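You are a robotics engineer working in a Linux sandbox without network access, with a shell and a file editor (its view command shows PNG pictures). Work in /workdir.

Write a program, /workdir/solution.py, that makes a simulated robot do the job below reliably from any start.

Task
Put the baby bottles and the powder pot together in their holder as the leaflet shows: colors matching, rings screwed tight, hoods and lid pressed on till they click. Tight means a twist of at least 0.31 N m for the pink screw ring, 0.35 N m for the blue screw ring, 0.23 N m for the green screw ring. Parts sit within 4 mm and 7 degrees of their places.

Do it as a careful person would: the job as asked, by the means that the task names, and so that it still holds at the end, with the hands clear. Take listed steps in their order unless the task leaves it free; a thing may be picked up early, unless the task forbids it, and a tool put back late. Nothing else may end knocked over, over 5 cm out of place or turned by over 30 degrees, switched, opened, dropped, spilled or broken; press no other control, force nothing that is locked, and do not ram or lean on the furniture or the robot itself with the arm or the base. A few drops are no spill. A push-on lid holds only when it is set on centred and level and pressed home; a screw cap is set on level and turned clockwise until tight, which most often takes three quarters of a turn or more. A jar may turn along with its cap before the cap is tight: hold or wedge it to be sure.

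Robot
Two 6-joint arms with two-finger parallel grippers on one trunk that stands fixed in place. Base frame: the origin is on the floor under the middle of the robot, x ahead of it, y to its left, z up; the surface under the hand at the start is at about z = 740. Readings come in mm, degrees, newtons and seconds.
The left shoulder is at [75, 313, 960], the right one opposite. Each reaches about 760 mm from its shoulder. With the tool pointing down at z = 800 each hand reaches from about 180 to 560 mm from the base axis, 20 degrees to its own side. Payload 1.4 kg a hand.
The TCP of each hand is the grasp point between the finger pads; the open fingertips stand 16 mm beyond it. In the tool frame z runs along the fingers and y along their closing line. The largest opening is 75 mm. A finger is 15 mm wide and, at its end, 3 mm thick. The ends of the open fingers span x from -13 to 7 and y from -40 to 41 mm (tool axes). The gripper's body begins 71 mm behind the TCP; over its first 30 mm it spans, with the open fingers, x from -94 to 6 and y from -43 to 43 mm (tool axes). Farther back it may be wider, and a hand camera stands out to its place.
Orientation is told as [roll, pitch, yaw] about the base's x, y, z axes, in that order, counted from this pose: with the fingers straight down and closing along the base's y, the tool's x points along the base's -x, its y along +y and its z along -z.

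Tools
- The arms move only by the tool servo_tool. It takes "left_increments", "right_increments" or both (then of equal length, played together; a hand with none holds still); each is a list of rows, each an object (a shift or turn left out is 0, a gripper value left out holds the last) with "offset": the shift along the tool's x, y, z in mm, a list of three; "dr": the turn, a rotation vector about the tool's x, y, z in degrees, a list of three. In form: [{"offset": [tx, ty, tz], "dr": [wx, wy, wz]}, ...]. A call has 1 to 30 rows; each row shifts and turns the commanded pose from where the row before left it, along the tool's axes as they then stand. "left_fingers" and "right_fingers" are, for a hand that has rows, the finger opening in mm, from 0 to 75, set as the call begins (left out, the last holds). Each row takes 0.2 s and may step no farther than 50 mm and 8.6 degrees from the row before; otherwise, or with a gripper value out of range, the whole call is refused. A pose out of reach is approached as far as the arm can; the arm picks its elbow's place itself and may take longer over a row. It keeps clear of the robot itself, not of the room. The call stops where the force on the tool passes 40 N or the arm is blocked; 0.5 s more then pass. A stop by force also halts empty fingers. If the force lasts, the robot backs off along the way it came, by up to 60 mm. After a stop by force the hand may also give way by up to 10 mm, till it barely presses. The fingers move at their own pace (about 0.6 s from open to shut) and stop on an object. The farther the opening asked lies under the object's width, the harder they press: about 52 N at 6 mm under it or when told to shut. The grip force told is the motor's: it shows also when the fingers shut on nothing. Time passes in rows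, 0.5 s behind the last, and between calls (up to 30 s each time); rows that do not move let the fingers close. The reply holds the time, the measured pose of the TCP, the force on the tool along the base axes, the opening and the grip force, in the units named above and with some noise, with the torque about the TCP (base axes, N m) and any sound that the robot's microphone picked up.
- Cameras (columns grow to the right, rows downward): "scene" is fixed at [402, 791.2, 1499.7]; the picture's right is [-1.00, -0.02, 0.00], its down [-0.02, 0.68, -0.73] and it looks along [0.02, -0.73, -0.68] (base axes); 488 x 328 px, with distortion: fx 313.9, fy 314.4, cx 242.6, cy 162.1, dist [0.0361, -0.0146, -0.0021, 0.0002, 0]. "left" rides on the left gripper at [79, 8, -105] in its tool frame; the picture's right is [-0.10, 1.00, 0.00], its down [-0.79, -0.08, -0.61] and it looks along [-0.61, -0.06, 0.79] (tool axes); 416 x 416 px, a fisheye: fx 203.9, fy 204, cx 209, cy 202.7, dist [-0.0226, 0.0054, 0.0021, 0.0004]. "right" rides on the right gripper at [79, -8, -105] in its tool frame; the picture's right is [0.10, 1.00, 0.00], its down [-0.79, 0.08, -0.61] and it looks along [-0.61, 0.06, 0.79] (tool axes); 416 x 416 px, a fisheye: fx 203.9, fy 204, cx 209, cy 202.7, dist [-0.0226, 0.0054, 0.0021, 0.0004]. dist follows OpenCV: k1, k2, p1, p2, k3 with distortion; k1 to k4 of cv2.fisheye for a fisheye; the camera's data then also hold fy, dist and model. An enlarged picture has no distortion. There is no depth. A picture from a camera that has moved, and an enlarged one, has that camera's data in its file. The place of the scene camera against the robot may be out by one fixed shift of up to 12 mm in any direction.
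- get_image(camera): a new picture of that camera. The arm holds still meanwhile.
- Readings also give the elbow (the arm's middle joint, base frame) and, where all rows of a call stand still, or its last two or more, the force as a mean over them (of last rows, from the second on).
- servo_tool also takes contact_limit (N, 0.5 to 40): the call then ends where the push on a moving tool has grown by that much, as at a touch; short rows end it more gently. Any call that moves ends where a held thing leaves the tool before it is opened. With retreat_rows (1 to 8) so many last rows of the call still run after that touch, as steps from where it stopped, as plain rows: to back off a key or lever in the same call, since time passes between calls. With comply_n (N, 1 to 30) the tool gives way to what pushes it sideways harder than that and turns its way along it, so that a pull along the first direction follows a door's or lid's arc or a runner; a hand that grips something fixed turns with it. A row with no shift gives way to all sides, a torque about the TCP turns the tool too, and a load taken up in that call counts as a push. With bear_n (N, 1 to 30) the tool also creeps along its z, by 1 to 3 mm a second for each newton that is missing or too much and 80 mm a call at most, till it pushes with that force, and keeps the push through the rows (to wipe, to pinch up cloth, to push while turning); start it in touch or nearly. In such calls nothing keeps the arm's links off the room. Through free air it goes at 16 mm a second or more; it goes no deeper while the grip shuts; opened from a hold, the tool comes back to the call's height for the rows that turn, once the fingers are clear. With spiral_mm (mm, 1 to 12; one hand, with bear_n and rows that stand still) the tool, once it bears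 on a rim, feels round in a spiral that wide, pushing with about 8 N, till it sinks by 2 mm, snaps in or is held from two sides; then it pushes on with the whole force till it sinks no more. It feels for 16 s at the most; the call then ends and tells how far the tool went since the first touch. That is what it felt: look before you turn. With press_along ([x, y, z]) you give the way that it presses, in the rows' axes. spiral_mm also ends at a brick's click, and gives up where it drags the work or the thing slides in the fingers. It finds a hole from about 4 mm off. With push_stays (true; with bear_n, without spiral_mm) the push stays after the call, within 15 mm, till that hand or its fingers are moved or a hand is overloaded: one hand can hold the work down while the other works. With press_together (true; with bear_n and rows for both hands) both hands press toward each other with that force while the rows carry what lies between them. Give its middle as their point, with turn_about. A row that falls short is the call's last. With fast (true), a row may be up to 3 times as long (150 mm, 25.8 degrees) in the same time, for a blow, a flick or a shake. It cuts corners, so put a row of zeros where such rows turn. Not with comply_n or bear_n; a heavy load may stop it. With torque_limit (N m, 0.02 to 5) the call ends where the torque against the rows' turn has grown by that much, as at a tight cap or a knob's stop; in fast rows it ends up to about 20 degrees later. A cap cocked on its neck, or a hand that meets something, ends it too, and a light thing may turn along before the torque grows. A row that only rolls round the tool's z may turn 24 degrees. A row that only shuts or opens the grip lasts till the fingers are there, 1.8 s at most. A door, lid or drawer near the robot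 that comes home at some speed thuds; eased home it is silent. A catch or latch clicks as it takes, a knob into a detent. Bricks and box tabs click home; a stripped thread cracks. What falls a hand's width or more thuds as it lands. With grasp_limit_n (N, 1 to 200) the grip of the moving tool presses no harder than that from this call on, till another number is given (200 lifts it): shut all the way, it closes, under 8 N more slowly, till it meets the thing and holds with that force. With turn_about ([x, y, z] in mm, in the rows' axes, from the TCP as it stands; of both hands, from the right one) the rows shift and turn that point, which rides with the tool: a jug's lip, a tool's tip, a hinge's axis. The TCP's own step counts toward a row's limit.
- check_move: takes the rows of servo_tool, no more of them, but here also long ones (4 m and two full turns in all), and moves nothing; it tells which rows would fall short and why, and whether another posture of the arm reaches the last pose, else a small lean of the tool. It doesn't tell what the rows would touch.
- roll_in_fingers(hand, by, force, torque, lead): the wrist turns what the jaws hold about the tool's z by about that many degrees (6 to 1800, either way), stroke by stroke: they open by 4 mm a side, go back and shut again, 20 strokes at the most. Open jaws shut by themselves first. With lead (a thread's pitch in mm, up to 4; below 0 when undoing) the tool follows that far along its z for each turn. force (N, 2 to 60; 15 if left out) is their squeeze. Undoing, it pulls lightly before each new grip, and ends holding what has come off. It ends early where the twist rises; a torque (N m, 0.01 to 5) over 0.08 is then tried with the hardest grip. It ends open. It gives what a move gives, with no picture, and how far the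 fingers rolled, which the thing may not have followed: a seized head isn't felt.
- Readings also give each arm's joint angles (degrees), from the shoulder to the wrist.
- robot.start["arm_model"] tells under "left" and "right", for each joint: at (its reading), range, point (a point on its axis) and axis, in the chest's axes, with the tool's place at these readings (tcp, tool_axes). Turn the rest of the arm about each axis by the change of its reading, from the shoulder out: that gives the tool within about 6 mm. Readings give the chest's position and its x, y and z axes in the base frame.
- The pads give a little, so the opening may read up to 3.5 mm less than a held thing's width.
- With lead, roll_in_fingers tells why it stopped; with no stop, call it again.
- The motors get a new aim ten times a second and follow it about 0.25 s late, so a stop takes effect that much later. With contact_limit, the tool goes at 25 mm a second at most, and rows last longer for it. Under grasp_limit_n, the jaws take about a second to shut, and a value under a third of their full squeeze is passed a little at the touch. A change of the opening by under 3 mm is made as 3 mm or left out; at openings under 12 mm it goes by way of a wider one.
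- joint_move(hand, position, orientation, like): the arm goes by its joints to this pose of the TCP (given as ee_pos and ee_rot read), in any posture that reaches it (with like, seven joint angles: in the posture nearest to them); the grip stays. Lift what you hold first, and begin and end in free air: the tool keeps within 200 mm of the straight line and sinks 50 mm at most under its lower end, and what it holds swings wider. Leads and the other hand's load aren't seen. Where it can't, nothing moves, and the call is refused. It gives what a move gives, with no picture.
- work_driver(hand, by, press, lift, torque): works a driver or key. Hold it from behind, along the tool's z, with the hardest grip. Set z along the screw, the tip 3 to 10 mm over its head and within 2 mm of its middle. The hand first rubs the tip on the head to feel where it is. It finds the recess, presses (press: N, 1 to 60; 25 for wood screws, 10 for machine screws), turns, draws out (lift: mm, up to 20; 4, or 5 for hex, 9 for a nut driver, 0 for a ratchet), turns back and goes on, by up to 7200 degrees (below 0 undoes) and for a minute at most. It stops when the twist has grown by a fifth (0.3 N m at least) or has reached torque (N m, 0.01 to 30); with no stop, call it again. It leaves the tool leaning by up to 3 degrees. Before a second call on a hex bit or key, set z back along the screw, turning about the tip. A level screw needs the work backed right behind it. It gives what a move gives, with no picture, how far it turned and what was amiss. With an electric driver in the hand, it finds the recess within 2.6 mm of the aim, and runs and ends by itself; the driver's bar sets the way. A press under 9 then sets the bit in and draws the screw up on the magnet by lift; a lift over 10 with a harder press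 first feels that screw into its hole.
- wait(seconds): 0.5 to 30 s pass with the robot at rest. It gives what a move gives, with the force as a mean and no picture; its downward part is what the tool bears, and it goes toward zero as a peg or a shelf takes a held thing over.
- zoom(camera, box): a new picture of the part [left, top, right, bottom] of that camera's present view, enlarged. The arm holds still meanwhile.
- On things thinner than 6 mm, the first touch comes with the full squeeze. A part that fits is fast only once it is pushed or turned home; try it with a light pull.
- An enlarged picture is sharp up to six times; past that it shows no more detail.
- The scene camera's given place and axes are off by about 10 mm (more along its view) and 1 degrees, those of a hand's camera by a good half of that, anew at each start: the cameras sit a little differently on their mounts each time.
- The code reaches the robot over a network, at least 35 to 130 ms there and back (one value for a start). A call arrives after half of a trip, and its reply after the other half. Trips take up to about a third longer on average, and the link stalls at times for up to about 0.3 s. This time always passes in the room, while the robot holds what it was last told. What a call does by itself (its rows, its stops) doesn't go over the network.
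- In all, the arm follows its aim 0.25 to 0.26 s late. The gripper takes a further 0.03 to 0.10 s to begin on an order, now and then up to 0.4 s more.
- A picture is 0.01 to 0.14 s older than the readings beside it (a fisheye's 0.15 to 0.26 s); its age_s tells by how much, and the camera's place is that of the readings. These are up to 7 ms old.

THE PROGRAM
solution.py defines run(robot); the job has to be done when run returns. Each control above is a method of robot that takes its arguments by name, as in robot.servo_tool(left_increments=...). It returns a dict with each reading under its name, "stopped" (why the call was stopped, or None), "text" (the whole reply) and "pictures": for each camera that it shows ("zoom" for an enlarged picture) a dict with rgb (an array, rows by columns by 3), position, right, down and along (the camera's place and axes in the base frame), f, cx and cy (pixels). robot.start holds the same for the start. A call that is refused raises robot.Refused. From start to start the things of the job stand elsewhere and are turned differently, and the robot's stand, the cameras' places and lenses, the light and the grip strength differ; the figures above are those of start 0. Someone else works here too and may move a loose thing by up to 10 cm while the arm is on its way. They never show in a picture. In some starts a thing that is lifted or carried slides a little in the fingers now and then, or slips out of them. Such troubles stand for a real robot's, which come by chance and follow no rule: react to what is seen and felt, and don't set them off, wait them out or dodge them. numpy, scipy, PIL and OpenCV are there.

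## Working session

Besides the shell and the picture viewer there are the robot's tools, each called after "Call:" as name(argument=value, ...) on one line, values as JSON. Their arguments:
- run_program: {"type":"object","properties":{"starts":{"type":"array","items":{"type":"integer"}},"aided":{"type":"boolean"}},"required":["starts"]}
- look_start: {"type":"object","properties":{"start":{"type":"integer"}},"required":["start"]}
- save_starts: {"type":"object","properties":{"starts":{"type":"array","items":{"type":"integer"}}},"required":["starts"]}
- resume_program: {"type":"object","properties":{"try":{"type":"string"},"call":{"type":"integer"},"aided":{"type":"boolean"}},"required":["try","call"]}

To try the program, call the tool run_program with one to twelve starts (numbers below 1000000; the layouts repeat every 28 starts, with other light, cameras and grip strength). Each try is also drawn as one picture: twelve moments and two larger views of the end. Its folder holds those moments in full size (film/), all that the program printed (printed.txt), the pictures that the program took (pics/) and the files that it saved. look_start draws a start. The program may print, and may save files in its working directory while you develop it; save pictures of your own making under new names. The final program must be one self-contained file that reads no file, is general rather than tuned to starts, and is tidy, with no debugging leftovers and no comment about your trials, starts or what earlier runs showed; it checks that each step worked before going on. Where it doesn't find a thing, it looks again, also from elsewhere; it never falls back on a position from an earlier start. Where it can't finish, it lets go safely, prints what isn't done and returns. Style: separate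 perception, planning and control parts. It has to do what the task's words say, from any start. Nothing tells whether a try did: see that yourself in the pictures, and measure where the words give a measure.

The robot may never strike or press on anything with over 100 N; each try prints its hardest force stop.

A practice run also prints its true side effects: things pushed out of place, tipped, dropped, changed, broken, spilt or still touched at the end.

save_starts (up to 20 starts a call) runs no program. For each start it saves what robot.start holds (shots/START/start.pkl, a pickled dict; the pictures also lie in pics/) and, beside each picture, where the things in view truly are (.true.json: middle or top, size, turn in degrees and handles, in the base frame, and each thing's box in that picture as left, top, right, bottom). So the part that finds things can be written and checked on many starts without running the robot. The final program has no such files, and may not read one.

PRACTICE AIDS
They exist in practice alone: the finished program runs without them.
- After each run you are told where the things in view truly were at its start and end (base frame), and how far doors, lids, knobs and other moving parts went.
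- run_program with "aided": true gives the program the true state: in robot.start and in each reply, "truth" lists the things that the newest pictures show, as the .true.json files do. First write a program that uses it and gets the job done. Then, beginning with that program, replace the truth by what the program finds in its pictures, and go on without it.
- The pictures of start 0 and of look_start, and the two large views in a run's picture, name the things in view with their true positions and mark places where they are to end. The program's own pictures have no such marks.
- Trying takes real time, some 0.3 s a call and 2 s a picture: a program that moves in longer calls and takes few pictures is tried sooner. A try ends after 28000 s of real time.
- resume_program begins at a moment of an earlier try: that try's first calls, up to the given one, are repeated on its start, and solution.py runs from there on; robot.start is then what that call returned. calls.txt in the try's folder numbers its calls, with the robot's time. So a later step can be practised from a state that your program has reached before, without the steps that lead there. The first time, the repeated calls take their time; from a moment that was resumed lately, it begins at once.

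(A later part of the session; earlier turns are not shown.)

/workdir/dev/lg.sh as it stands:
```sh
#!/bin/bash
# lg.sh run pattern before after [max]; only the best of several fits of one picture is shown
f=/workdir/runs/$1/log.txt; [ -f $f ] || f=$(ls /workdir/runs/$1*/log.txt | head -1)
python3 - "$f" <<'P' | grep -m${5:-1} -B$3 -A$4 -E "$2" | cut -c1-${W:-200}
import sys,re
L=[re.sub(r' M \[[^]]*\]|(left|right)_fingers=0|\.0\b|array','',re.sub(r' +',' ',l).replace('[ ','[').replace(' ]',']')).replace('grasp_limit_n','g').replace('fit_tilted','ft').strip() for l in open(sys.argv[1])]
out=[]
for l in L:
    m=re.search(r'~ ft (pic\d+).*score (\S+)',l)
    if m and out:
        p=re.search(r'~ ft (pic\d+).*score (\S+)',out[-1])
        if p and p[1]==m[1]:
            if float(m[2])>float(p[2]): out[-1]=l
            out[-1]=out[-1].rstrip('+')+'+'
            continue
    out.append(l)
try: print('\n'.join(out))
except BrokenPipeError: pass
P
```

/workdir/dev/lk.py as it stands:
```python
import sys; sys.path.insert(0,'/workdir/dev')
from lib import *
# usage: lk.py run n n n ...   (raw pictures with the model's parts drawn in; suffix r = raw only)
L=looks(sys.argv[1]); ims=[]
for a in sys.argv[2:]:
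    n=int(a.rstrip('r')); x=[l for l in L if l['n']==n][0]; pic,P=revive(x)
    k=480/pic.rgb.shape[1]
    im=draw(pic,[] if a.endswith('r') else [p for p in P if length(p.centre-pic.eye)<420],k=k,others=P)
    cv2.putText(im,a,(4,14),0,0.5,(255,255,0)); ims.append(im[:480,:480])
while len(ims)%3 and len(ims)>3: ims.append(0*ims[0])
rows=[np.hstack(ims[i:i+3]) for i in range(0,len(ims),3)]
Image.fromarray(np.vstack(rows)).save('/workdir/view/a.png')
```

```bash
cd /workdir; for r in 057_start44 057_start68; do echo $r; grep -E "SLIDE|ASIDE|MISHAP|grasp_limit_n=8|take [LR] Carry\(\w+ amber|inspect . amber" runs/$r/log.txt | grep -v "MISHAP there is no" | sed -E 's/F \[.*\] M \[[^]]*\]//; s/ +/ /g; s/grasp_limit_n=8//; s/(left|right)_fingers/f/' | cut -c1-150 | head -95; done
```

```text
057_start44
 508.7 #307 take R Carry(right amber teat@[ 372.9 -188.1 748. ]/0 lean 18 -> seat [333. 118. 873.] lean 18 cost 1.6)
 520.5 #314 . r 6  f=22.0 T[ 371.3 -183.7 762.6] yaw -39 lean 17 w 22.4 gf 5.1 
 525.7 #319 ASIDE 0
 540.0 #329 . r 6  f=22.0 T[328.1 115. 887.7] yaw 19 lean 17 w 26.0 gf 12.4 
 540.0 #330 SLIDE True lean 17 q3 50 w 26.0 26.0 gf 12.4 | d[0 0] tilt 0/0 z872 | d[0 0] tilt 0/0 z865
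 542.8 #332 inspect R amber teat@[331.5 119. 873. ]/0 [332.6 118.8 867.3]
 542.8 #333 take R Carry(right amber teat@[ 390.3 -429.6 748. ]/0 lean 7 -> seat [331. 39. 873.] lean 7 cost 0.4)
 556.1 #340 . r 6  f=22.0 T[ 391.5 -432.6 761.4] yaw -20 lean 7 w 22.4 gf 4.1 stopped in row 6 (right hand): the held thing left the tool; the comma 
 557.8 #341 . r 6  f=22.0 T[ 391.5 -432.9 761.6] yaw -20 lean 7 w 22.6 gf 4.6 
 564.5 #347 ASIDE 0
 577.6 #357 . r 6  f=22.0 T[331.7 39.3 886.6] yaw -20 lean 7 w 26.4 gf 12.1 
 577.6 #358 SLIDE True lean 7 q3 68 w 22.6 26.4 gf 12.1 | d[ 0 -1] tilt 0/0 z872 | d[0 0] tilt 0/0 z865
 580.3 #360 inspect R amber teat@[332.7 39. 873. ]/0 [334. 38.8 866.6]
 580.3 #361 take R Carry(right amber teat@[ 504.5 -472.3 748. ]/0 lean 2 -> seat [333. -41. 873.] lean 2 cost 0.3)
 593.6 #368 . r 6  f=22.0 T[ 507.1 -470.4 761.3] yaw -69 lean 3 w 21.5 gf 7.7 stopped in row 4 (right hand): the held thing left the tool; the comma 
 595.4 #369 . r 6  f=22.0 T[ 507.1 -470.4 761.3] yaw -69 lean 3 w 21.5 gf 7.7 
 602.1 #375 ASIDE 0
 620.1 #388 . r 6  f=22.0 T[331.8 -38.8 885.7] yaw -64 lean 2 w 26.4 gf 11.1 
 620.1 #389 SLIDE True lean 2 q3 94 w 21.9 26.4 gf 11.1 | d[2 2] tilt 1/0 z873 | d[-1 0] tilt 0/0 z865
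 622.9 #391 inspect R amber teat@[332.2 -41.4 873. ]/0 [333. -41.4 867.6]
 622.9 #392 take L Carry(left amber teat@[333.5 118.6 873. ]/0 SPARE lean 0 -> rest [457. 248. 748.] lean 0 cost 0.0)
 643.1 #401 . l 6  f=0.0 T[336.6 119.6 906.9] yaw -40 lean 0 w 10.8 gf 22.6 
 655.1 #409 take R Carry(right amber teat@[341.5 -41.9 873. ]/0 SPARE lean 5 -> rest [ 479. -148. 748.] lean 5 cost 0.0)
 672.6 #416 . r 6  f=0.0 T[328.6 -41.8 907.2] yaw 40 lean 5 w 11.0 gf 11.4 
 685.4 #424 take L Carry(left amber teat@[332.4 38.1 873. ]/0 SPARE lean 0 -> rest [369. 248. 748.] lean 0 cost 0.0)
 704.4 #432 . l 6  f=0.0 T[334.7 41.7 907.5] yaw -50 lean 0 w 11.0 gf 24.1 
 716.4 #440 take L Carry(left amber teat@[450.3 237.2 748. ]/0 lean -2 -> seat [343. 40. 873.] lean -2 cost 0.2)
 730.4 #449 . l 6  f=22.0 T[455.3 233.8 756.7] yaw -9 lean -2 w 22.4 gf 4.1 stopped in row 6 (left hand): the held thing left the tool; the comman 
 732.1 #450 . l 6  f=22.0 T[455.4 233.9 756.7] yaw -9 lean -2 w 22.6 gf 4.5 
 737.2 #456 ASIDE 0
 756.6 #469 . l 6  f=22.0 T[334.8 40.2 885.8] yaw -14 lean -1 w 26.2 gf 11.0 
 756.6 #470 SLIDE True lean -1 q3 83 w 26.0 26.2 gf 11.0 | d[0 0] tilt 1/0 z865 | d[0 0] tilt 1/1 z865
 759.3 #472 inspect L amber teat@[329.9 41.9 873. ]/0 [335.8 38.6 867.1]
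 759.3 #473 take L Carry(left amber teat@[363.1 257. 748. ]/0 lean 0 -> seat [331. 122. 873.] lean 0 cost 0.2)
 774.0 #482 . l 6  f=22.0 T[372. 254. 755.3] yaw -9 lean 0 w 22.0 gf 0.0 stopped in row 6 (left hand): the held thing left the tool; the comman 
 775.8 #483 . l 6  f=22.0 T[372.5 254. 755.2] yaw -9 lean 0 w 23.0 gf 4.6 
 780.8 #489 ASIDE 0
 798.0 #501 . l 6  f=22.0 T[332.9 121.5 887.9] yaw -9 lean 0 w 23.2 gf 0.0 
 799.1 #502 MISHAP it slipped out of the fingers
 799.1 #502 MISHAP it slipped out of the fingers
 845.4 #536 take R Carry(right amber teat@[ 490.6 -136.3 748. ]/0 lean 2 -> seat [332. -40. 873.] lean 2 cost 0.2)
 880.7 #545 . r 6  f=22.0 T[ 489.3 -135.7 762.1] yaw 19 lean 3 w 22.0 gf 5.4 stopped in row 5 (right hand): the held thing left the tool; the comma 
 882.5 #546 . r 6  f=22.0 T[ 489.3 -135.9 761.9] yaw 19 lean 3 w 22.0 gf 5.3 
 887.3 #552 ASIDE 0
 902.8 #563 . r 6  f=22.0 T[331.2 -41.7 885.6] yaw 19 lean 3 w 24.1 gf 7.4 
 902.8 #564 SLIDE False lean 3 q3 82 w 26.0 24.1 gf 7.4 | d[ 0 -1] tilt 1/0 z865 | d[-1 0] tilt 1/0 z865
 907.2 #568 MISHAP it slipped out of the fingers
1131.0 #704 take L Carry(left amber teat@[333.2 41.2 873. ]/0 SPARE lean 0 -> rest [457. 248. 748.] lean 0 cost 0.0)
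1160.0 #711 . l 6  f=0.0 T[330.8 43. 907.7] yaw -49 lean 0 w 11.0 gf 12.0 
1171.3 #719 take L Carry(left amber teat@[451.7 247.9 748. ]/0 lean 5 -> seat [341. -41. 873.] lean 5 cost 0.3)
1183.8 #727 . l 6  f=22.0 T[457.9 242.3 758.5] yaw -10 lean 6 w 22.4 gf 4.3 stopped in row 5 (left hand): the held thing left the tool; the comman 
1185.7 #728 . l 6  f=22.0 T[457.7 242.4 757.9] yaw -9 lean 6 w 22.4 gf 4.6 
1190.9 #734 ASIDE 1.5
1203.9 #744 . l 6  f=22.0 T[334.2 -31.8 899.2] yaw -10 lean 6 w 22.4 gf 0.1 stopped in row 6 (left hand): the held thing left the tool; the comman 
1205.7 #745 . l 6  f=22.0 T[334.4 -32. 899.3] yaw -10 lean 6 w 22.4 gf 5.1 
1205.7 #746 SLIDE False lean 6 q3 69 w 22.4 22.4 gf 5.1 | d[ 2 12] tilt 1/0 z874 | d[ 1 12] tilt 0/0 z875
1209.0 #752 ASIDE 0.0
1222.5 #762 . l 6  f=22.0 T[335.9 -42.1 889.2] yaw -9 lean 7 w 24.3 gf 4.8 
1222.5 #763 SLIDE False lean 7 q3 69 w 22.6 24.3 gf 4.8 | d[ 3 -1] tilt 3/0 z872 | d[0 1] tilt 0/0 z865
1226.5 #768 ASIDE 2.0
1241.3 #779 . l 6  f=22.0 T[332.6 -42.4 889.4] yaw -44 lean 7 w 26.2 gf 11.7 
1241.3 #780 SLIDE True lean 7 q3 68 w 23.2 26.2 gf 11.7 | d[0 2] tilt 1/0 z872 | d[1 0] tilt 0/0 z865
1244.2 #782 inspect L amber teat@[329.8 -37.2 873. ]/0 [334.4 -42.5 868.1]
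1244.2 #783 take R Carry(right amber teat@[329.8 -37.2 873. ]/0 SPARE lean 5 -> rest [ 457. -148. 748.] lean 5 cost 0.0)
1263.3 #791 . r 6  f=0.0 T[329.3 -42.8 908.2] yaw 39 lean 5 w 10.1 gf 10.1 
1275.0 #799 take R Carry(right amber teat@[ 463.1 -142.7 748. ]/0 lean 2 -> seat [332. -41. 873.] lean 2 cost 0.2)
1287.5 #807 . r 6  f=22.0 T[ 464.4 -141.6 762.9] yaw 20 lean 2 w 22.6 gf 4.3 stopped in row 5 (right hand): the held thing left the tool; the comma 
1289.3 #808 . r 6  f=22.0 T[ 464.3 -141.3 763. ] yaw 20 lean 3 w 22.6 gf 5.1 
1294.1 #814 ASIDE -1.5
1306.5 #823 . r 6  f=22.0 T[331.7 -40.2 885.9] yaw 19 lean 2 w 26.0 gf 11.4 
1306.5 #824 SLIDE True lean 2 q3 80 w 22.6 26.0 gf 11.4 | d[1 0] tilt 2/0 z872 | d[-1 0] tilt 1/1 z865
1309.8 #826 inspect R amber teat@[332.9 -42.7 873. ]/0 [332. -40.9 865.6]
1309.8 #827 take R Carry(right amber teat@[332.9 -42.7 873. ]/0 SPARE lean 5 -> rest [ 479. -148. 748.] lean 5 cost 0.0)
1322.5 #833 . r 6  f=0.0 T[330.5 -42.5 905.8] yaw 39 lean 5 w 11.2 gf 10.6 
1335.2 #841 take R Carry(right amber teat@[ 479.1 -146.7 748. ]/0 lean 2 -> seat [330. -39. 873.] lean 2 cost 0.2)
1346.4 #848 . r 6  f=22.0 T[ 483.4 -139.6 774.8] yaw 19 lean 2 w 22.2 gf 0.0 
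1352.6 #852 . r 6  f=22.0 T[ 483.9 -138.7 779.8] yaw 20 lean 2 w 23.4 gf 0.0 
1356.7 #855 MISHAP the fingers did not get hold of it
1358.3 #856 take R Carry(right amber teat@[ 484.5 -137.7 766.6]/0 lean 2 -> seat [330. -39. 873.] lean 2 cost 0.2)
1368.1 #863 . r 6  f=22.0 T[ 483.5 -137.9 777.1] yaw 20 lean 2 w 22.2 gf 0.1 
1374.3 #867 . r 6  f=22.0 T[ 486.4 -136.2 787.7] yaw 20 lean 2 w 22.2 gf 0.1 
1378.2 #870 MISHAP the fingers did not get hold of it
1380.0 #871 take R Carry(right amber teat@[ 487.1 -138.1 770.6]/0 lean 2 -> seat [330. -39. 873.] lean 2 cost 0.2)
1390.2 #878 . r 6  f=22.0 T[ 486.5 -137.7 783.3] yaw 19 lean 2 w 22.2 gf 0.1 
1396.5 #882 . r 6  f=22.0 T[ 492.6 -136.9 792.3] yaw 19 lean 4 w 22.2 gf 0.0 
1400.3 #885 MISHAP the fingers did not get hold of it
1401.9 #886 take R Carry(right amber teat@[ 486.8 -138. 772.4]/0 lean 2 -> seat [330. -39. 873.] lean 2 cost 0.2)
1413.4 #894 . r 6  f=22.0 T[ 488.5 -139.3 784.6] yaw 19 lean 3 w 22.2 gf 0.0 
1419.6 #898 . r 6  f=22.0 T[ 491. -138.5 792.8] yaw 19 lean 4 w 22.2 gf 0.1 
1423.4 #901 MISHAP the fingers did not get hold of it
1425.0 #902 take R Carry(right amber teat@[ 487.6 -139.2 772.2]/0 lean 2 -> seat [330. -39. 873.] lean 2 cost 0.2)
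1435.4 #909 . r 6  f=22.0 T[ 484.6 -141.1 780.5] yaw 19 lean 2 w 22.2 gf 0.0 
1441.6 #913 . r 6  f=22.0 T[ 485.8 -140.9 785.1] yaw 19 lean 2 w 22.2 gf 0.0 
1445.5 #916 MISHAP the fingers did not get hold of it
1447.3 #917 take R Carry(right amber teat@[ 487. -139.2 773. ]/0 lean 2 -> seat [330. -39. 873.] lean 2 cost 0.2)
057_start68
 257.3 #145 MISHAP it does not sit right
 257.3 #145 MISHAP it does not sit right
 394.9 #238 MISHAP the hand does not get to it
 533.1 #304 MISHAP the fingers did not get hold of it
 686.4 #377 take R Carry(right amber teat@[ 481. -177.5 748. ]/0 lean 15 -> seat [373. 63. 873.] lean 15 cost 1.1)
 706.5 #387 . r 6  f=22.0 T[ 473.8 -179.6 760.7] yaw 19 lean 15 w 22.4 gf 4.2 stopped in row 6 (right hand): the held thing left the tool; the comma 
 708.4 #388 . r 6  f=22.0 T[ 473.6 -179.6 760.7] yaw 19 lean 15 w 22.4 gf 4.9 
 713.8 #394 ASIDE 0
 728.1 #404 . r 6  f=22.0 T[369.8 63.9 883. ] yaw 19 lean 15 w 26.4 gf 11.7 
 728.1 #405 SLIDE True lean 15 q3 60 w 22.4 26.4 gf 11.7 | d[-2 -1] tilt 8/0 z869 | d[0 0] tilt 0/0 z865
 731.1 #407 inspect R amber teat@[362. 67.4 873. ]/0 [372.4 65.2 863.4]
 731.1 #408 take R Carry(right amber teat@[ 337. -534.1 748. ]/0 lean 2 -> seat [363. -93. 873.] lean 2 cost 0.2)
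 746.0 #416 . r 6  f=22.0 T[ 337.2 -535.2 761. ] yaw -39 lean 3 w 18.2 gf 16.3 stopped in row 6 (right hand): the held thing left the tool; the comma 
 747.8 #417 . r 6  f=22.0 T[ 337.2 -534.9 760.9] yaw -39 lean 3 w 22.8 gf 4.7 
 754.1 #423 ASIDE 0
 767.9 #433 . r 6  f=22.0 T[372.5 -97.7 883.4] yaw -40 lean 3 w 24.5 gf 4.3 
 767.9 #434 SLIDE True lean 3 q3 89 w 22.8 24.5 gf 4.3 | d[-1 1] tilt 1/0 z873 | d[-1 -1] tilt 0/0 z865
 770.8 #436 inspect R amber teat@[371.8 -97.3 873. ]/0 [372.9 -97.5 863.1]
 770.8 #437 take R Carry(right amber teat@[ 506. -427.3 748. ]/0 lean 7 -> seat [373. -17. 873.] lean 7 cost 0.4)
 783.9 #445 . r 6  f=22.0 T[ 513.4 -422.1 759.9] yaw -20 lean 8 w 26.4 gf 6.9 
 788.8 #448 . r 6  f=22.0 T[ 509.6 -422.2 760.8] yaw -20 lean 7 w 22.0 gf 5.9 stopped in row 5 (right hand): the held thing left the tool; the comma 
 790.6 #449 . r 6  f=22.0 T[ 509.4 -422.4 760.7] yaw -20 lean 7 w 22.0 gf 5.4 
 796.9 #455 ASIDE 0
 812.5 #466 . r 6  f=22.0 T[367.2 -16.3 882.9] yaw -15 lean 6 w 26.4 gf 10.9 
 812.5 #467 SLIDE True lean 6 q3 74 w 22.0 26.4 gf 10.9 | d[-1 0] tilt 1/0 z873 | d[0 0] tilt 0/0 z865
 815.4 #469 inspect R amber teat@[374.9 -15.5 873. ]/0 [373.9 -16.7 862.9]
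 815.4 #470 take L Carry(left amber teat@[375.6 64.5 873. ]/0 SPARE lean 7 -> rest [366. 292. 748.] lean 7 cost 0.1)
 835.3 #479 . l 6  f=0.0 T[375.2 64.8 905.9] yaw -40 lean 8 w 10.6 gf 29.1 
 848.3 #487 take R Carry(right amber teat@[376.4 -18.7 873. ]/0 SPARE lean 12 -> rest [ 498. -148. 748.] lean 12 cost 0.2)
 866.0 #494 . r 6  f=0.0 T[371.1 -15.2 903.1] yaw 40 lean 12 w 9.9 gf 18.1 
 877.4 #502 take R Carry(right amber teat@[364.9 -95.1 873. ]/0 SPARE lean 7 -> rest [ 498. -456. 748.] lean 7 cost 0.1)
 890.4 #508 . r 6  f=0.0 T[371.1 -96.6 902.4] yaw 29 lean 7 w 10.6 gf 8.7 
 902.3 #516 take L Carry(left amber teat@[369.3 288.5 748. ]/0 lean 2 -> seat [375. 64. 873.] lean 2 cost 0.2)
 917.7 #525 . l 6  f=22.0 T[368. 285. 758.4] yaw 0 lean 3 w 22.2 gf 4.0 stopped in row 5 (left hand): the held thing left the tool; the comman 
 919.5 #526 . l 6  f=22.0 T[368.1 284.9 758.5] yaw 0 lean 3 w 22.4 gf 5.4 
 924.9 #532 ASIDE 0
 941.2 #544 . l 6  f=22.0 T[374.3 65.5 886.9] yaw 0 lean 3 w 26.4 gf 11.6 
 941.2 #545 SLIDE True lean 3 q3 82 w 22.4 26.4 gf 11.6 | d[0 1] tilt 1/0 z873 | d[0 2] tilt 1/0 z865
 944.1 #547 inspect L amber teat@[373.6 63.6 873. ]/0 [375. 63.8 867.3]
 944.1 #548 take R Carry(right amber teat@[ 491.2 -144.6 748. ]/0 lean 7 -> seat [373. -16. 873.] lean 7 cost 0.4)
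 961.2 #557 . r 6  f=22.0 T[ 484.7 -145. 761.1] yaw 20 lean 7 w 21.9 gf 0.0 stopped in row 6 (right hand): the held thing left the tool; the comma 
 963.0 #558 . r 6  f=22.0 T[ 484.9 -145. 761.2] yaw 20 lean 7 w 22.6 gf 4.2 
 967.8 #564 ASIDE 0
 981.5 #574 . r 6  f=22.0 T[368.9 -15.3 882.8] yaw 20 lean 7 w 26.2 gf 12.4 
 981.5 #575 SLIDE True lean 7 q3 71 w 26.0 26.2 gf 12.4 | d[-1 0] tilt 0/0 z867 | d[ 0 -1] tilt 0/0 z865
 984.3 #577 inspect R amber teat@[370.1 -14.1 873. ]/0 [373.4 -14.3 863.4]
 984.3 #578 take R Carry(right amber teat@[ 498.6 -454.4 748. ]/0 lean 5 -> seat [369. -94. 873.] lean 5 cost 0.2)
1013.7 #596 . r 6  f=22.0 T[ 500.6 -452.8 763.1] yaw -19 lean 6 w 22.4 gf 3.5 stopped in row 5 (right hand): the held thing left the tool; the comma 
1015.5 #597 . r 6  f=22.0 T[ 500.7 -452.8 763. ] yaw -19 lean 6 w 22.6 gf 3.9 
1021.4 #603 ASIDE 0
1035.1 #613 . r 6  f=22.0 T[372.4 -95.5 883.7] yaw -19 lean 6 w 26.2 gf 11.7 
1035.1 #614 SLIDE True lean 6 q3 88 w 26.0 26.2 gf 11.7 | d[-2 0] tilt 1/0 z868 | d[0 0] tilt 0/0 z865
1038.0 #616 inspect R amber teat@[372. -96.5 873. ]/0 [372.1 -95.3 862.2]
1038.0 #617 take L Carry(left amber teat@[374.2 63.5 873. ]/0 SPARE lean 7 -> rest [366. 292. 748.] lean 7 cost 0.1)
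1055.5 #625 . l 6  f=0.0 T[374.8 64.5 902.9] yaw -40 lean 7 w 10.6 gf 9.1 
1066.6 #633 take R Carry(right amber teat@[376.4 -18.5 873. ]/0 SPARE lean 12 -> rest [ 542. -214. 748.] lean 12 cost 0.2)
1083.9 #640 . r 6  f=0.0 T[372.1 -17.1 902.2] yaw 40 lean 12 w 11.2 gf 21.8 
1097.4 #648 take R Carry(right amber teat@[359.9 -92.7 873. ]/0 SPARE lean 7 -> rest [ 476. -148. 748.] lean 7 cost 0.1)
1112.3 #655 . r 6  f=0.0 T[374.7 -95.4 902.9] yaw 30 lean 9 w 10.6 gf 5.6 
1124.3 #663 take L Carry(left amber teat@[364.4 292.3 748. ]/0 lean 2 -> seat [364. 66. 873.] lean 2 cost 0.2)
1140.2 #672 . l 6  f=22.0 T[363.2 293.4 759. ] yaw 0 lean 3 w 22.4 gf 5.2 
1144.7 #677 ASIDE 1.5
1159.7 #688 . l 6  f=22.0 T[375.6 63.7 887.3] yaw 0 lean 3 w 24.3 gf 7.3 
1159.7 #689 SLIDE False lean 3 q3 81 w 22.4 24.3 gf 7.3 | d[0 0] tilt 1/0 z874 | d[0 0] tilt 0/0 z865
1162.8 #694 ASIDE 0.0
1178.0 #705 . l 6  f=22.0 T[377.6 63.6 886.8] yaw 0 lean 4 w 26.4 gf 10.5 
1178.0 #706 SLIDE True lean 4 q3 81 w 26.4 26.4 gf 10.5 | d[ 1 -1] tilt 0/0 z872 | d[0 0] tilt 0/0 z865
1181.0 #708 inspect L amber teat@[373.2 63.3 873. ]/0 [375.5 63.9 866. ]
1181.0 #709 take R Carry(right amber teat@[ 480.2 -141.8 748. ]/0 lean 7 -> seat [373. -17. 873.] lean 7 cost 0.4)
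1198.3 #718 . r 6  f=22.0 T[ 473.3 -145.3 757.2] yaw 19 lean 7 w 27.9 gf 5.6 
1203.1 #721 . r 6  f=22.0 T[ 470.8 -145.8 758.9] yaw 19 lean 7 w 21.9 gf 0.0 stopped in row 5 (right hand): the held thing left the tool; the comma 
1204.9 #722 . r 6  f=22.0 T[ 470.5 -145.7 758.8] yaw 19 lean 7 w 22.4 gf 4.3 
1209.6 #728 ASIDE -1.5
1222.8 #738 . r 6  f=22.0 T[366.2 -17. 879.7] yaw 20 lean 7 w 23.8 gf 0.9 
1223.8 #740 SLIDE False lean 7 q3 72 w 22.4 23.8 gf 0.9 | d[6 4] tilt 1/0 z875 | d[ 1 82] tilt 0/0 z865
1226.3 #742 MISHAP it slipped out of the fingers
1273.8 #776 take R Carry(right amber teat@[ 562.8 -199. 748. ]/0 lean -2 -> seat [372. -99. 873.] lean -2 cost 0.8)
1311.1 #784 . r 6  f=22.0 T[ 557.2 -197.9 761.8] yaw 120 lean -3 w 22.0 gf 5.9 stopped in row 4 (right hand): the held thing left the tool; the comma 
1312.9 #785 . r 6  f=22.0 T[ 557.2 -197.7 761.8] yaw 120 lean -3 w 22.0 gf 6.1 
1318.2 #791 ASIDE 1.5
1331.5 #800 . r 6  f=22.0 T[371.7 -96.1 883.6] yaw 119 lean -2 w 32.3 gf 12.5 
1331.5 #801 SLIDE True lean -2 q3 91 w 22.0 32.3 gf 12.5 | d[1 0] tilt 1/0 z875 | d[-4 -2] tilt 15/0 z864
1334.4 #803 inspect R amber teat@[373.1 -97.4 873. ]/0 [370.9 -96.3 862.5]
1334.4 #804 take L Carry(left amber teat@[373.6 62.6 873. ]/0 SPARE lean 5 -> rest [366. 292. 748.] lean 5 cost 0.0)
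1385.4 #814 . l 6  f=0.0 T[376. 64.3 906.4] yaw -39 lean 6 w 11.0 gf 10.7 
1399.0 #822 take R Carry(right amber teat@[376.2 -98.3 873. ]/0 SPARE lean 7 -> rest [ 498. -148. 748.] lean 7 cost 0.1)
1416.9 #829 . r 6  f=0.0 T[372.5 -96.9 902.4] yaw 30 lean 7 w 11.0 gf 5.1 
1427.8 #837 take L Carry(left amber teat@[364.5 291.6 748. ]/0 lean 2 -> seat [360. 68. 873.] lean 2 cost 0.2)
1449.2 #849 . l 6  f=22.0 T[367.4 274.3 777.5] yaw 0 lean 2 w 23.2 gf 0.1 
1455.5 #853 . l 6  f=22.0 T[367.9 275.2 783.9] yaw 0 lean 2 w 23.6 gf 0.1 
1459.4 #856 MISHAP the fingers did not get hold of it
1461.0 #857 take L Carry(left amber teat@[367.4 273.8 766.2]/0 lean 2 -> seat [378. 62. 873.] lean 2 cost 0.2)
1471.8 #864 . l 6  f=22.0 T[366.8 271.4 782.7] yaw 0 lean 2 w 22.4 gf 0.0 
1478.3 #868 . l 6  f=22.0 T[367.1 273.5 786.3] yaw 0 lean 2 w 23.6 gf 0.0 
1482.2 #871 MISHAP the fingers did not get hold of it
```

```bash
cd /workdir/dev; W=230 ./lg.sh 057_start44 "#841 take" 12 14 1 2>/dev/null; grep -n -E "#(84[2-9]|85[0-9]) " ../runs/057_start44/log.txt | cut -c1-220; grep -n -E "#(83[7-9]|84[0-9]) " ../runs/057_start68/log.txt | cut -c1-220;  grep -n -E "#(49[0-9]|50[0-3]) " ../runs/057_start44/log.txt | cut -c1-220
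```

```text
1309.8 #827 ~ ft pic294 amber teat@[331.5 -40.8 875.3]/0 d[-0.5 0.1 1.8] score 0.84 [rubber teat [342, -41, 883] yaw 94 tilt 0 z[865, 901]]
1309.8 #827 take R Carry(right amber teat@[332.9 -42.7 873.]/0 SPARE lean 5 -> rest [479. -148. 748.] lean 5 cost 0)
1314.2 #830 ~ judge pic296 Sight 0.85 amber teat@[331.9 -41. 875.3]/0 d[-1. 1.8 2.3] [rubber teat [342, -41, 883] yaw 94 tilt 0 z[865, 901]]
1318.8 #832 centre [0.6 0.9 1.4] -> [0.6 0.9 1.4] 0
1318.8 #832 DESC [-0.6 -0.9 -1.4] q3 80 droop [0. -0.1 -0.3 0.1 -0.1 0.1] calls 2 grace 0
1322.5 #833 . r 6 g=8  T[330.5 -42.5 905.8] yaw 39 lean 5 F [-0.37, 0.02, 1.25] w 11.2 gf 10.6
1324.1 #834 take -> True
1324.1 #834 relay R amber teat@[479.2 -148. 748.]/0
1326.7 #836 look_at_held R
1326.7 #837 ~ ft pic298 amber teat@[470.5 -152.7 793.6]/38 d[0. 0.7 -1.3] score 0.51 [rubber teat [487, -148, 801] yaw 94 tilt 0 z[783, 819]]+
1326.7 #837 look_at_held -> None inside [15.9 0.6 34.2] axis [-67. -1. -74.]
1335.2 #841 === step, cpu 255
1335.2 #841 take R Carry(right amber teat@[479.1 -146.7 748.]/0 lean 2 -> seat [330. -39. 873.] lean 2 cost 0.2)
1339.2 #844 ~ review pic299 moved ['amber teat [4. 9. 20.]']
1339.2 #845 ~ judge pic300 Sight 0.68 amber teat@[484.5 -137.7 766.6]/0 d[1.4 0.2 -1.] [rubber teat [505, -132, 758] yaw 105 tilt 0 z[740, 776]]
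1343.4 #847 centre [-0.6 1.6 -0.7] -> [-0.6 1.6 -0.7] 0
1343.4 #847 DESC [0.6 -1.6 0.7] q3 55 droop [0.1 -0. -0.2 0.1 0. 0.1] calls 2 grace 0
1346.4 #848 . r 6 g=8 right_fingers=22 T[483.4 -139.6 774.8] yaw 19 lean 2 F [0.7, 0.05, 0.24] w 22.2 gf 0
1352.6 #852 . r 6 g=8 right_fingers=22 T[483.9 -138.7 779.8] yaw 20 lean 2 F [1.41, 0.56, -0.62] w 23.4 gf 0
1356.7 #855 MISHAP the fingers did not get hold of it
1356.7 #855 let_go
1358.3 #856 === step, cpu 257
1358.3 #856 take R Carry(right amber teat@[484.5 -137.7 766.6]/0 lean 2 -> seat [330. -39. 873.] lean 2 cost 0.2)
1360.9 #860 ~ judge pic302 Sight 0.71 amber teat@[487.1 -138.1 770.6]/0 d[2.6 -0.4 4.1] [rubber teat [507, -134, 758] yaw 106 tilt 0 z[740, 776]]
1365.1 #862 centre [-0.1 -1.5 -0.8] -> [-0.1 -1.5 -0.8] 0
1365.1 #862 DESC [0.1 1.5 0.8] q3 53 droop [0.1 0.3 -1.1 0.8 0. 0.1] calls 2 grace 0
1368.1 #863 . r 6 g=8 right_fingers=22 T[483.5 -137.9 777.1] yaw 20 lean 2 F [-1.1, -0.31, 0.17] w 22.2 gf 0.1
698:1339.2 #844    ~ review pic299 moved ['amber teat [ 4.  9. 20.]']
699:1339.2 #845    ~ judge pic300 Sight 0.68 amber teat@[ 484.5 -137.7  766.6]/0 d[ 1.4  0.2 -1. ] [rubber teat [505.0, -132.0, 758.0] yaw 105.0 tilt 0 z[740.0, 776.0]]
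700:1343.4 #847    centre [-0.6  1.6 -0.7] -> [-0.6  1.6 -0.7] 0
701:1343.4 #847    DESC [ 0.6 -1.6  0.7] q3 55 droop [ 0.1 -0.  -0.2  0.1  0.   0.1] calls 2 grace 0.0
702:1346.4 #848    . r 6 grasp_limit_n=8 right_fingers=22.0 T[ 483.4 -139.6  774.8] yaw 19 lean 2 F [0.7, 0.05, 0.24] M [0.01, 0.04, 0.02] w 22.2 gf 0.0   
703:1352.6 #852    . r 6 grasp_limit_n=8 right_fingers=22.0 T[ 483.9 -138.7  779.8] yaw 20 lean 2 F [1.41, 0.56, -0.62] M [-0.01, 0.06, -0.01] w 23.4 gf 0.0   
704:1356.7 #855    MISHAP the fingers did not get hold of it
705:1356.7 #855  let_go
706:1358.3 #856  === step, cpu 257
707:1358.3 #856  take R Carry(right amber teat@[ 484.5 -137.7  766.6]/0 lean 2 -> seat [330. -39. 873.] lean 2 cost 0.2)
841:1427.8 #837  === step, cpu 299
842:1427.8 #837  take L Carry(left amber teat@[364.5 291.6 748. ]/0 lean 2 -> seat [360.  68. 873.] lean 2 cost 0.2)
843:1436.0 #842    ~ review pic243 moved ['pink well [15. -7.  0.]', 'blue well [16. -7.  0.]', 'green well [17. -7.  0.]', 'yellow well [19. -7.  0.]', 'pink bottle [15. -7.  0.]', 'amber teat [  3. -18.  15.]', 'teal v
844:1436.0 #843    ~ judge pic244 Sight 0.68 amber teat@[367.4 273.8 766.2]/0 d[-0.6  0.3  3.2] [rubber teat [366.0, 267.0, 758.0] yaw 169.0 tilt 0 z[740.0, 776.0]]
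845:1446.1 #848    centre [ 2.8 -1.2  1.7] -> [ 0.9 -1.1  1.4] 3
846:1446.1 #848    DESC [-0.9  1.1 -1.4] q3 117 droop [-0.   0.  -0.6  0.7  0.1  0.1] calls 5 grace 0.0
847:1449.2 #849    . l 6 grasp_limit_n=8 left_fingers=22.0 T[367.4 274.3 777.5] yaw 0 lean 2 F [0.03, -0.09, -0.23] M [-0.01, 0.01, -0.01] w 23.2 gf 0.1   
494: 783.8 #491      ~ fit_tilted pic152 amber teat@[331.9 120.  914.5]/1 d[ 0.6 -0.2 -1.1] score 0.72 [rubber teat [337.0, 119.0, 921.0] yaw -133.0 tilt 1 z[903.0, 940.0]]
495: 783.8 #491      ~ fit_parts pic152 ['bottle', 'vent'] Fit q0.56 s0.70 d[ 3.  -0.6 -1.3]
496: 783.8 #491      GATE pic152 teat prior [334.05, 120.35, 875.55] d [ 3.  -0.6 -1.3]
497: 786.2 #493      ~ fit_tilted pic153 amber teat@[335.7 119.8 890.9]/2 d[ 0.8 -0.3 -1.6] score 0.78 [rubber teat [340.0, 121.0, 900.0] yaw -132.0 tilt 1 z[881.0, 918.0]]
498: 786.2 #493      ~ fit_parts pic153 ['bottle', 'vent'] Fit q0.61 s0.63 d[ 0.7 -1.2 -1.6]
499: 786.2 #493      GATE pic153 teat prior [337.04, 119.76, 875.55] d [ 0.7 -1.2 -1.6]
500: 791.2 #496      centre [  3.2  -1.6 -10.5] -> [  0.1   0.  -10.5] 3
501: 796.1 #500      . l 6  T[333.2 121.5 888.6] yaw -9 lean 0 F [-0.4, -0.4, 0.3] M [0.01, 0.01, 0.0] w 28.9 gf 0.0 thud  
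502: 798.0 #501      . l 6 grasp_limit_n=8 left_fingers=22.0 T[332.9 121.5 887.9] yaw -9 lean 0 F [-0.52, 0.16, 0.23] M [-0.02, 0.01, 0.05] w 23.2 gf 0.0   
503: 799.1 #502      MISHAP it slipped out of the fingers
504: 799.1 #502    MISHAP it slipped out of the fingers
505: 799.1 #502  let_go
506: 800.7 #503  === step, cpu 157
507: 800.7 #503  look_round
```

```bash
cd /workdir/dev; OMP_NUM_THREADS=1 python3 lk.py 057_start44 298 299 300 152 153 153r; ls ../runs/057_start44/pics | sed -n '1,3p'; ls ../runs/057_start44/pics | grep -E "^49|^50"
```

```text
000_left.json
000_left.png
000_right.json
498_left.json
498_left.png
499_zoom.json
499_zoom.png
500_zoom.json
500_zoom.png
502_zoom.json
502_zoom.png
504_zoom.json
504_zoom.png
```

View /workdir/view/a.png

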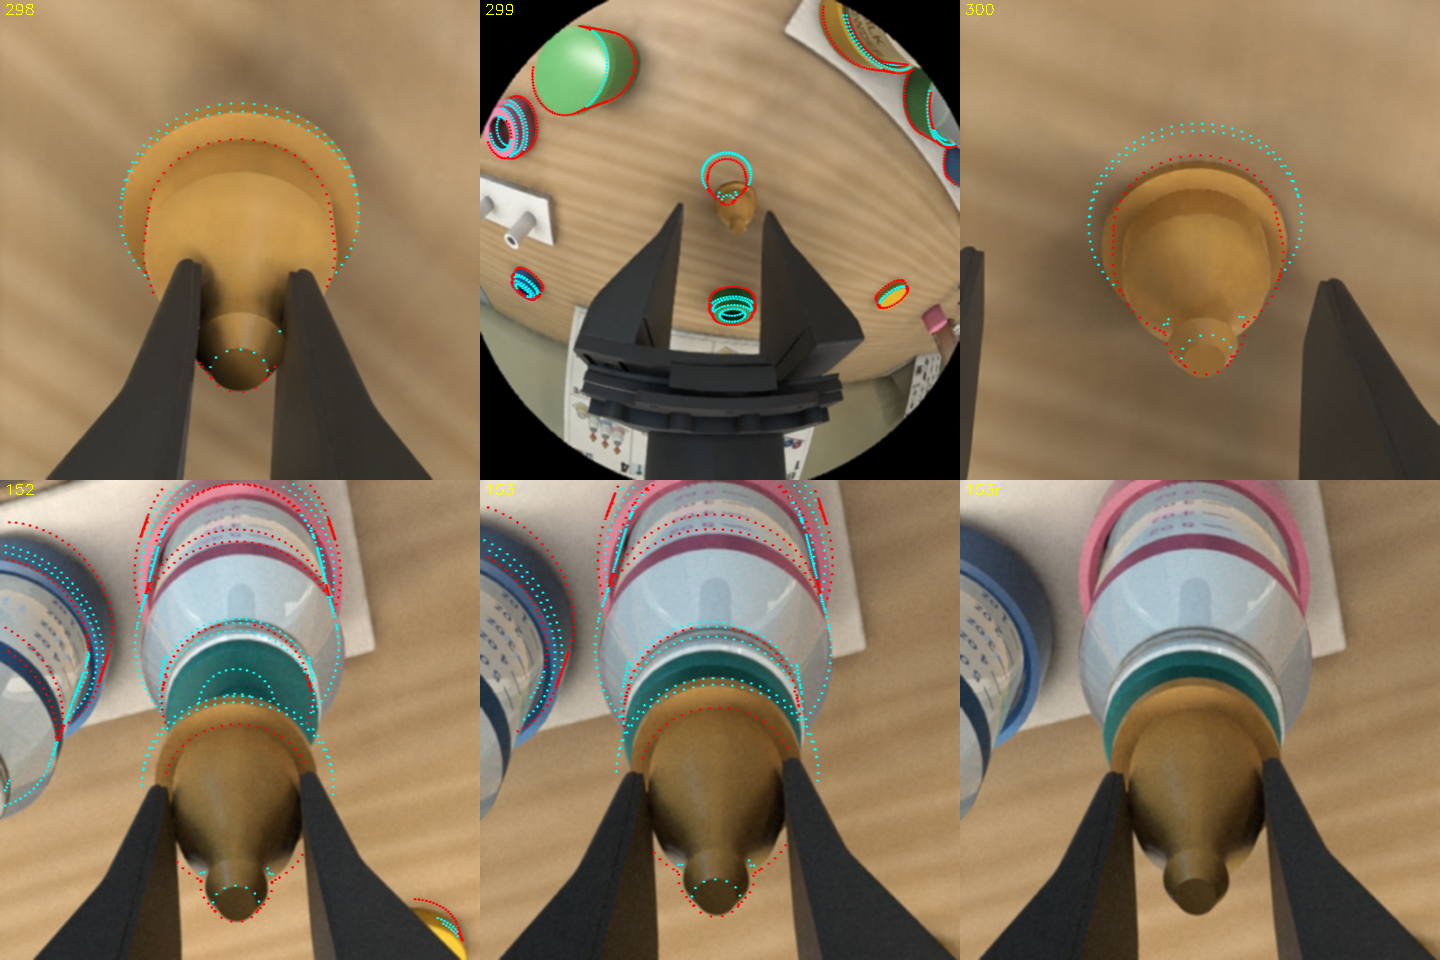

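```bash
cd /workdir/runs/057_start44; sed -n '488,505p' calls.txt; ls pics | grep png | awk -F_ '$1>=496 && $1<=520'; ls pics | grep png | wc -l; sed -n '488,493p' log.txt | cut -c1-200;  grep -n -E "#(56[0-9]) " log.txt | cut -c1-220; cd ../057_start68;  grep -n -E "#(72[89]|73[0-9]|74[0-2]|79[0-9]|80[0-3]) " log.txt | cut -c1-220
```

```text
488 781.8 s zoom
489 782.0 s zoom
490 783.8 s servo_tool
491 783.9 s zoom
492 786.2 s servo_tool
493 786.2 s zoom
494 788.1 s servo_tool
495 789.6 s servo_tool
496 791.2 s servo_tool
497 793.0 s servo_tool
498 793.1 s get_image
499 794.3 s servo_tool
500 796.1 s servo_tool
501 798.0 s servo_tool
502 799.1 s wait
503 800.7 s servo_tool
504 801.5 s joint_move
505 804.7 s servo_tool
498_left.png
499_zoom.png
500_zoom.png
502_zoom.png
504_zoom.png
510_left.png
514_left.png
517_zoom.png
520_left.png
347
 780.8 #488        look_at_held -> None inside [-0.9  0.3 25.4] axis [  -2.   -1. -100.]
 780.8 #489      ~ fit_parts pic151 ['bottle', 'vent'] Fit q0.93 s1.00 d[-0.5  1.5  4.6]
 780.8 #489      ~ overlap vent 0.96
 780.8 #489      sight_seat -> T[332.7 120.6 900.9] yaw -9 lean 1 
 780.8 #489    ASIDE 0
 780.8 #489    lower_on L pink well@[334.6 118.9 768. ]/0 T[332.7 120.6 900.9] yaw -9 lean 1 0
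532: 902.8 #563      . r 6 grasp_limit_n=8 right_fingers=22.0 T[331.2 -41.7 885.6] yaw 19 lean 3 F [0.98, 0.99, 5.87] M [-0.08, 0.05, -0.03] w 24.1 gf 7.4   
533: 902.8 #564      SLIDE False lean 3 q3 82 w 26.0 24.1 gf 7.4 | d[ 0 -1] tilt 1/0 z865 | d[-1  0] tilt 1/0 z865
534: 902.8 #564      lower_on -> ([331.9 -40.2 871.3], False) 
535: 904.5 #565    . r 3  T[331.9 -40.4 922. ] yaw 19 lean 3 F [1.4, 2.2, 0.2] M [0.0, 0.01, -0.02] w 21.7 gf 2.7  stopped in row 3 (right hand): the held thing left the tool; the comma 
536: 906.1 #567    . r 1  T[331.6 -41.1 919.8] yaw 19 lean 3 F [0.4, 0.2, 0.4] M [0.01, 0.0, 0.0] w 22.0 gf 0.0 thud  
537: 907.2 #568    MISHAP it slipped out of the fingers
538: 907.2 #568  let_go
539: 908.8 #569  === step, cpu 176
540: 908.8 #569  look_round
745:1209.6 #728      ~ fit_parts pic204 ['bottle', 'vent'] Fit q0.68 s0.83 d[ 0.5  1.  -2.8]
746:1209.6 #728      ~ overlap vent 0.90
747:1209.6 #728      sight_seat -> T[364.2 -15.9 882.8] yaw 19 lean 7 
748:1209.6 #728    ASIDE -1.5
749:1209.6 #728    lower_on R blue well@[370.6 -14.4 768. ]/0 T[364.2 -15.9 882.8] yaw 19 lean 7 -1.50
750:1212.3 #730      ~ fit_tilted pic205 amber teat@[376.2 -12.3 905.5]/0 d[ 4.4  1.7 -4.9] score 0.65 [rubber teat [359.0, -18.0, 917.0] yaw 34.0 tilt 0 z[899.0, 936.0]]
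751:1212.3 #730      ~ fit_parts pic205 ['bottle', 'vent'] Fit q0.56 s0.67 d[ 3.5 -1.2 -0.1]
752:1212.3 #730      GATE pic205 teat prior [371.16, -13.39, 868.19] d [ 3.5 -1.2 -0.1]
753:1214.7 #732      ~ fit_tilted pic206 amber teat@[376.7 -10.6 883.6]/0 d[ 3.8  1.7 -4.4] score 0.65 [rubber teat [361.0, -17.0, 895.0] yaw 34.0 tilt 1 z[877.0, 913.0]]
754:1214.7 #732      ~ fit_parts pic206 ['bottle', 'vent'] Fit q0.65 s0.58 d[-1.3  0.2  0.7]
755:1214.7 #732      GATE pic206 teat prior [374.64, -14.63, 868.19] d [-1.3  0.2  0.7]
756:1216.6 #733      centre [  1.9  -1.7 -11.1] -> [  0.6   0.3 -10.8] 1
757:1222.8 #738      . r 6 grasp_limit_n=8 right_fingers=22.0 T[366.2 -17.  879.7] yaw 20 lean 7 F [-1.33, -0.82, 1.22] M [-0.03, -0.02, 0.02] w 23.8 gf 0.9   
758:1223.8 #740      SLIDE False lean 7 q3 72 w 22.4 23.8 gf 0.9 | d[6 4] tilt 1/0 z875 | d[ 1 82] tilt 0/0 z865
759:1223.8 #740      lower_on -> ([373.4 -14.5 868.9], False) 
760:1226.3 #742    MISHAP it slipped out of the fingers
761:1226.3 #742  let_go
777:1318.2 #790        ~ fit_tilted pic230 amber teat@[374.8 -47.8 917. ]/1 d[ 0.  -0.5 -2. ] score 0.86 [rubber teat [357.0, -54.0, 930.0] yaw 119.0 tilt 1 z[912.0, 948.0]]
778:1318.2 #790        look_at_held -> None inside [ 0.4  0.2 20.6] axis [   3.    1. -100.]
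779:1318.2 #791      ~ fit_parts pic231 ['bottle', 'vent'] Fit q0.76 s1.00 d[-0.3 -0.   0.8]
780:1318.2 #791      ~ overlap vent 0.99
781:1318.2 #791      sight_seat -> T[372.5 -96.3 892.4] yaw 119 lean -2 
782:1318.2 #791    ASIDE 1.5
783:1318.2 #791    lower_on R pink well@[373.1 -97.4 768. ]/0 T[372.5 -96.3 892.4] yaw 119 lean -2 1.50
784:1321.7 #793      ~ fit_tilted pic232 amber teat@[373.5 -96.1 916.5]/1 d[-0.1  0.2 -0.5] score 0.90 [rubber teat [357.0, -103.0, 930.0] yaw 118.0 tilt 0 z[912.0, 948.0]]
785:1321.7 #793      ~ fit_parts pic232 ['bottle', 'vent'] Fit q0.48 s0.70 d[-1.4  1.6 -4.4]
786:1321.7 #793      GATE pic232 teat prior [372.72, -97.43, 871.83] d [-1.4  1.6 -4.4]
787:1324.1 #795      ~ fit_tilted pic233 amber teat@[371.3 -96.7 893. ]/1 d[-0.2  0.3 -0.6] score 0.88 [rubber teat [355.0, -103.0, 906.0] yaw 118.0 tilt 1 z[888.0, 924.0]]
788:1324.1 #795      ~ fit_parts pic233 ['bottle', 'vent'] Fit q0.46 s0.68 d[-0.4 -0.4 -3.3]
789:1324.1 #795      GATE pic233 teat prior [371.29, -95.84, 871.83] d [-0.4 -0.4 -3.3]
790:1324.1 #795      centre [  0.1  -0.5 -17.1] -> [  0.1  -0.5 -17.1] 0
791:1331.5 #800      . r 6 grasp_limit_n=8 right_fingers=22.0 T[371.7 -96.1 883.6] yaw 119 lean -2 F [-0.78, -0.63, 2.89] M [0.0, 0.05, 0.01] w 32.3 gf 12.5   
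792:1331.5 #801      SLIDE True lean -2 q3 91 w 22.0 32.3 gf 12.5 | d[1 0] tilt 1/0 z875 | d[-4 -2] tilt 15/0 z864
793:1331.5 #801      lower_on -> ([370.9 -96.3 868.5], True) 
794:1334.4 #803    inspect R amber teat@[373.1 -97.4 873. ]/0 [370.9 -96.3 862.5]
```

```bash
cd /workdir/dev; sed -n '736,744p' ../runs/057_start68/log.txt | cut -c1-220; grep -n -E "#(72[7-9]|73[0-9]|74[0-6]) " ../runs/057_start44/log.txt | cut -c1-220; cat hv.py; OMP_NUM_THREADS=1 python3 hv.py 057_start68 203 205 206
```

```text
1198.3 #718    . r 6 grasp_limit_n=8 right_fingers=22.0 T[ 473.3 -145.3  757.2] yaw 19 lean 7 F [-0.73, -0.42, 0.81] M [0.01, -0.02, -0.01] w 27.9 gf 5.6   
1203.1 #721    . r 6 grasp_limit_n=8 right_fingers=22.0 T[ 470.8 -145.8  758.9] yaw 19 lean 7 F [1.45, 0.71, -0.56] M [0.01, -0.03, 0.0] w 21.9 gf 0.0  stopped in row 5 (right hand): the held thing left the tool; the com
1204.9 #722    . r 6 grasp_limit_n=8 right_fingers=22.0 T[ 470.5 -145.7  758.8] yaw 19 lean 7 F [0.14, -0.09, 0.02] M [-0.02, 0.0, 0.01] w 22.4 gf 4.3   
1207.3 #724    take -> True 
1207.3 #724  seat R blue well@[364.7 -13.6 768. ]/0
1207.3 #724    sight_seat R blue well@[364.7 -13.6 768. ]/0
1209.6 #726      look_at_held R
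1209.6 #727        ~ fit_tilted pic203 amber teat@[414.1 -38.4 917.2]/1 d[ 4.7  1.9 -0.4] score 0.65 [rubber teat [401.0, -46.0, 928.0] yaw 34.0 tilt 0 z[910.0, 947.0]]
1209.6 #727        look_at_held -> None inside [-5.6  0.  15.4] axis [-12.  -0. -99.]
569:1183.8 #727    . l 6 grasp_limit_n=8 left_fingers=22.0 T[457.9 242.3 758.5] yaw -10 lean 6 F [0.82, 0.11, -0.5] M [0.04, 0.02, 0.02] w 22.4 gf 4.3  stopped in row 5 (left hand): the held thing left the tool; the comm
570:1185.7 #728    . l 6 grasp_limit_n=8 left_fingers=22.0 T[457.7 242.4 757.9] yaw -9 lean 6 F [-0.09, 0.0, 0.21] M [-0.01, 0.0, 0.0] w 22.4 gf 4.6   
571:1187.6 #730    take -> True 
572:1187.6 #730  seat L green well@[341.1 -40.7 768. ]/0
573:1187.6 #730    sight_seat L green well@[341.1 -40.7 768. ]/0
574:1190.9 #732      ~ review pic267 moved ['pink well [-6.  8.  0.]', 'blue well [-5.  8.  0.]', 'yellow lid [8. 4. 0.]', 'teal vent [-5.  8.  0.]', 'green ring [8. 8. 0.]', 'pink bottle [-6.  8.  0.]', 'teal vent [-6. 
575:1190.9 #732      look_at_held L
576:1190.9 #733        ~ fit_tilted pic268 amber teat@[387.3 -13.9 915.5]/1 d[ 0.6 -0.1 -3. ] score 0.78 [rubber teat [392.0, -25.0, 923.0] yaw 123.0 tilt 2 z[904.0, 942.0]]
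577:1190.9 #733        look_at_held -> None inside [ 4.8  0.1 22.3] axis [-11.   0. -99.]
578:1190.9 #734      ~ fit_parts pic269 ['bottle', 'vent'] Fit q0.84 s0.98 d[-1.5  2.   3.5]
579:1190.9 #734      ~ overlap vent 0.61
580:1190.9 #734      sight_seat -> T[338.4 -31.3 897.1] yaw -9 lean 6 
581:1190.9 #734    ASIDE 1.5
582:1190.9 #734    lower_on L green well@[337.7 -32.9 768. ]/0 T[338.4 -31.3 897.1] yaw -9 lean 6 1.50
583:1193.5 #736      ~ fit_tilted pic270 amber teat@[337.2 -30.8 914.6]/0 d[ 1.  -0.3 -1.5] score 0.81 [rubber teat [347.0, -34.0, 919.0] yaw 124.0 tilt 1 z[901.0, 937.0]]
584:1193.5 #736      ~ fit_parts pic270 ['bottle', 'vent'] Fit q0.64 s0.66 d[-4.7 -6.3 -1.7]
585:1193.5 #736      ~ fit_parts pic270 ['bottle', 'vent'] Fit q0.64 s0.66 d[-4.7 -6.3 -1.7]
586:1193.5 #736      GATE pic270 teat prior [336.19, -30.86, 874.45] d [0. 0. 0.]
587:1195.9 #738      ~ fit_tilted pic271 amber teat@[336.3 -31.8 889.9]/1 d[ 1.  -0.3 -1.6] score 0.82 [rubber teat [345.0, -32.0, 895.0] yaw 124.0 tilt 1 z[876.0, 913.0]]
588:1195.9 #738      ~ fit_parts pic271 ['bottle', 'vent'] Fit q0.09 s0.54 d[ 0.4 -2.8  0.1]
589:1195.9 #738      ~ fit_parts pic271 ['bottle', 'vent'] Fit q0.62 s0.58 d[ -3.  -10.1   1. ]
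590:1195.9 #738      GATE pic271 teat prior [336.19, -30.86, 874.45] d [0. 0. 0.]
591:1197.9 #739      centre [-0.5  0.9 -9. ] -> [ 2.2 -1.6 -8.7] 1
592:1203.9 #744      . l 6 grasp_limit_n=8 left_fingers=22.0 T[334.2 -31.8 899.2] yaw -10 lean 6 F [1.54, -2.11, 3.8] M [-0.03, 0.06, -0.07] w 22.4 gf 0.1  stopped in row 6 (left hand): the held thing left the tool; the 
593:1205.7 #745      . l 6 grasp_limit_n=8 left_fingers=22.0 T[334.4 -32.  899.3] yaw -10 lean 6 F [0.75, -0.59, 1.02] M [0.0, 0.02, -0.02] w 22.4 gf 5.1   
594:1205.7 #746      SLIDE False lean 6 q3 69 w 22.4 22.4 gf 5.1 | d[ 2 12] tilt 1/0 z874 | d[ 1 12] tilt 0/0 z875
595:1205.7 #746      lower_on -> ([336.2 -30.9 874.5], False) 
from lib import *
# hv.py run n n ...: held part: prior (left) and fit (right)
L=looks(sys.argv[1]); ims=[]
for a in sys.argv[2:]:
    x=[l for l in L if l['n']==int(a)][0]; pic,P=revive(x); part=P[x['held']]; O=[p for p in P if p is not part]
    found,score=fit_held(pic,part,O); k=400/pic.rgb.shape[1]
    print(a,'w',x['w'],'d',found.centre-part.centre,'tilt',angle_between(found.axis,Z),score)
    col=[draw(pic,[p],k=k,others=O)[:400,:400] for p in (part,found)]; cv2.putText(col[0],a,(4,14),0,0.5,(255,255,0)); ims.append(np.vstack(col))
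Image.fromarray(np.hstack(ims)).save('/workdir/view/a.png')
203 w 22.4 d [0.61 0.17 4.24] tilt 0.6480622631589165 0.6514251512580809
205 w 22.4 d [ 0.04 -0.08  0.03] tilt 0.09745521879850336 0.6479961134298429
206 w 22.4 d [-0.03  0.04 -0.07] tilt 0.38128233647067 0.6483716176857099
```

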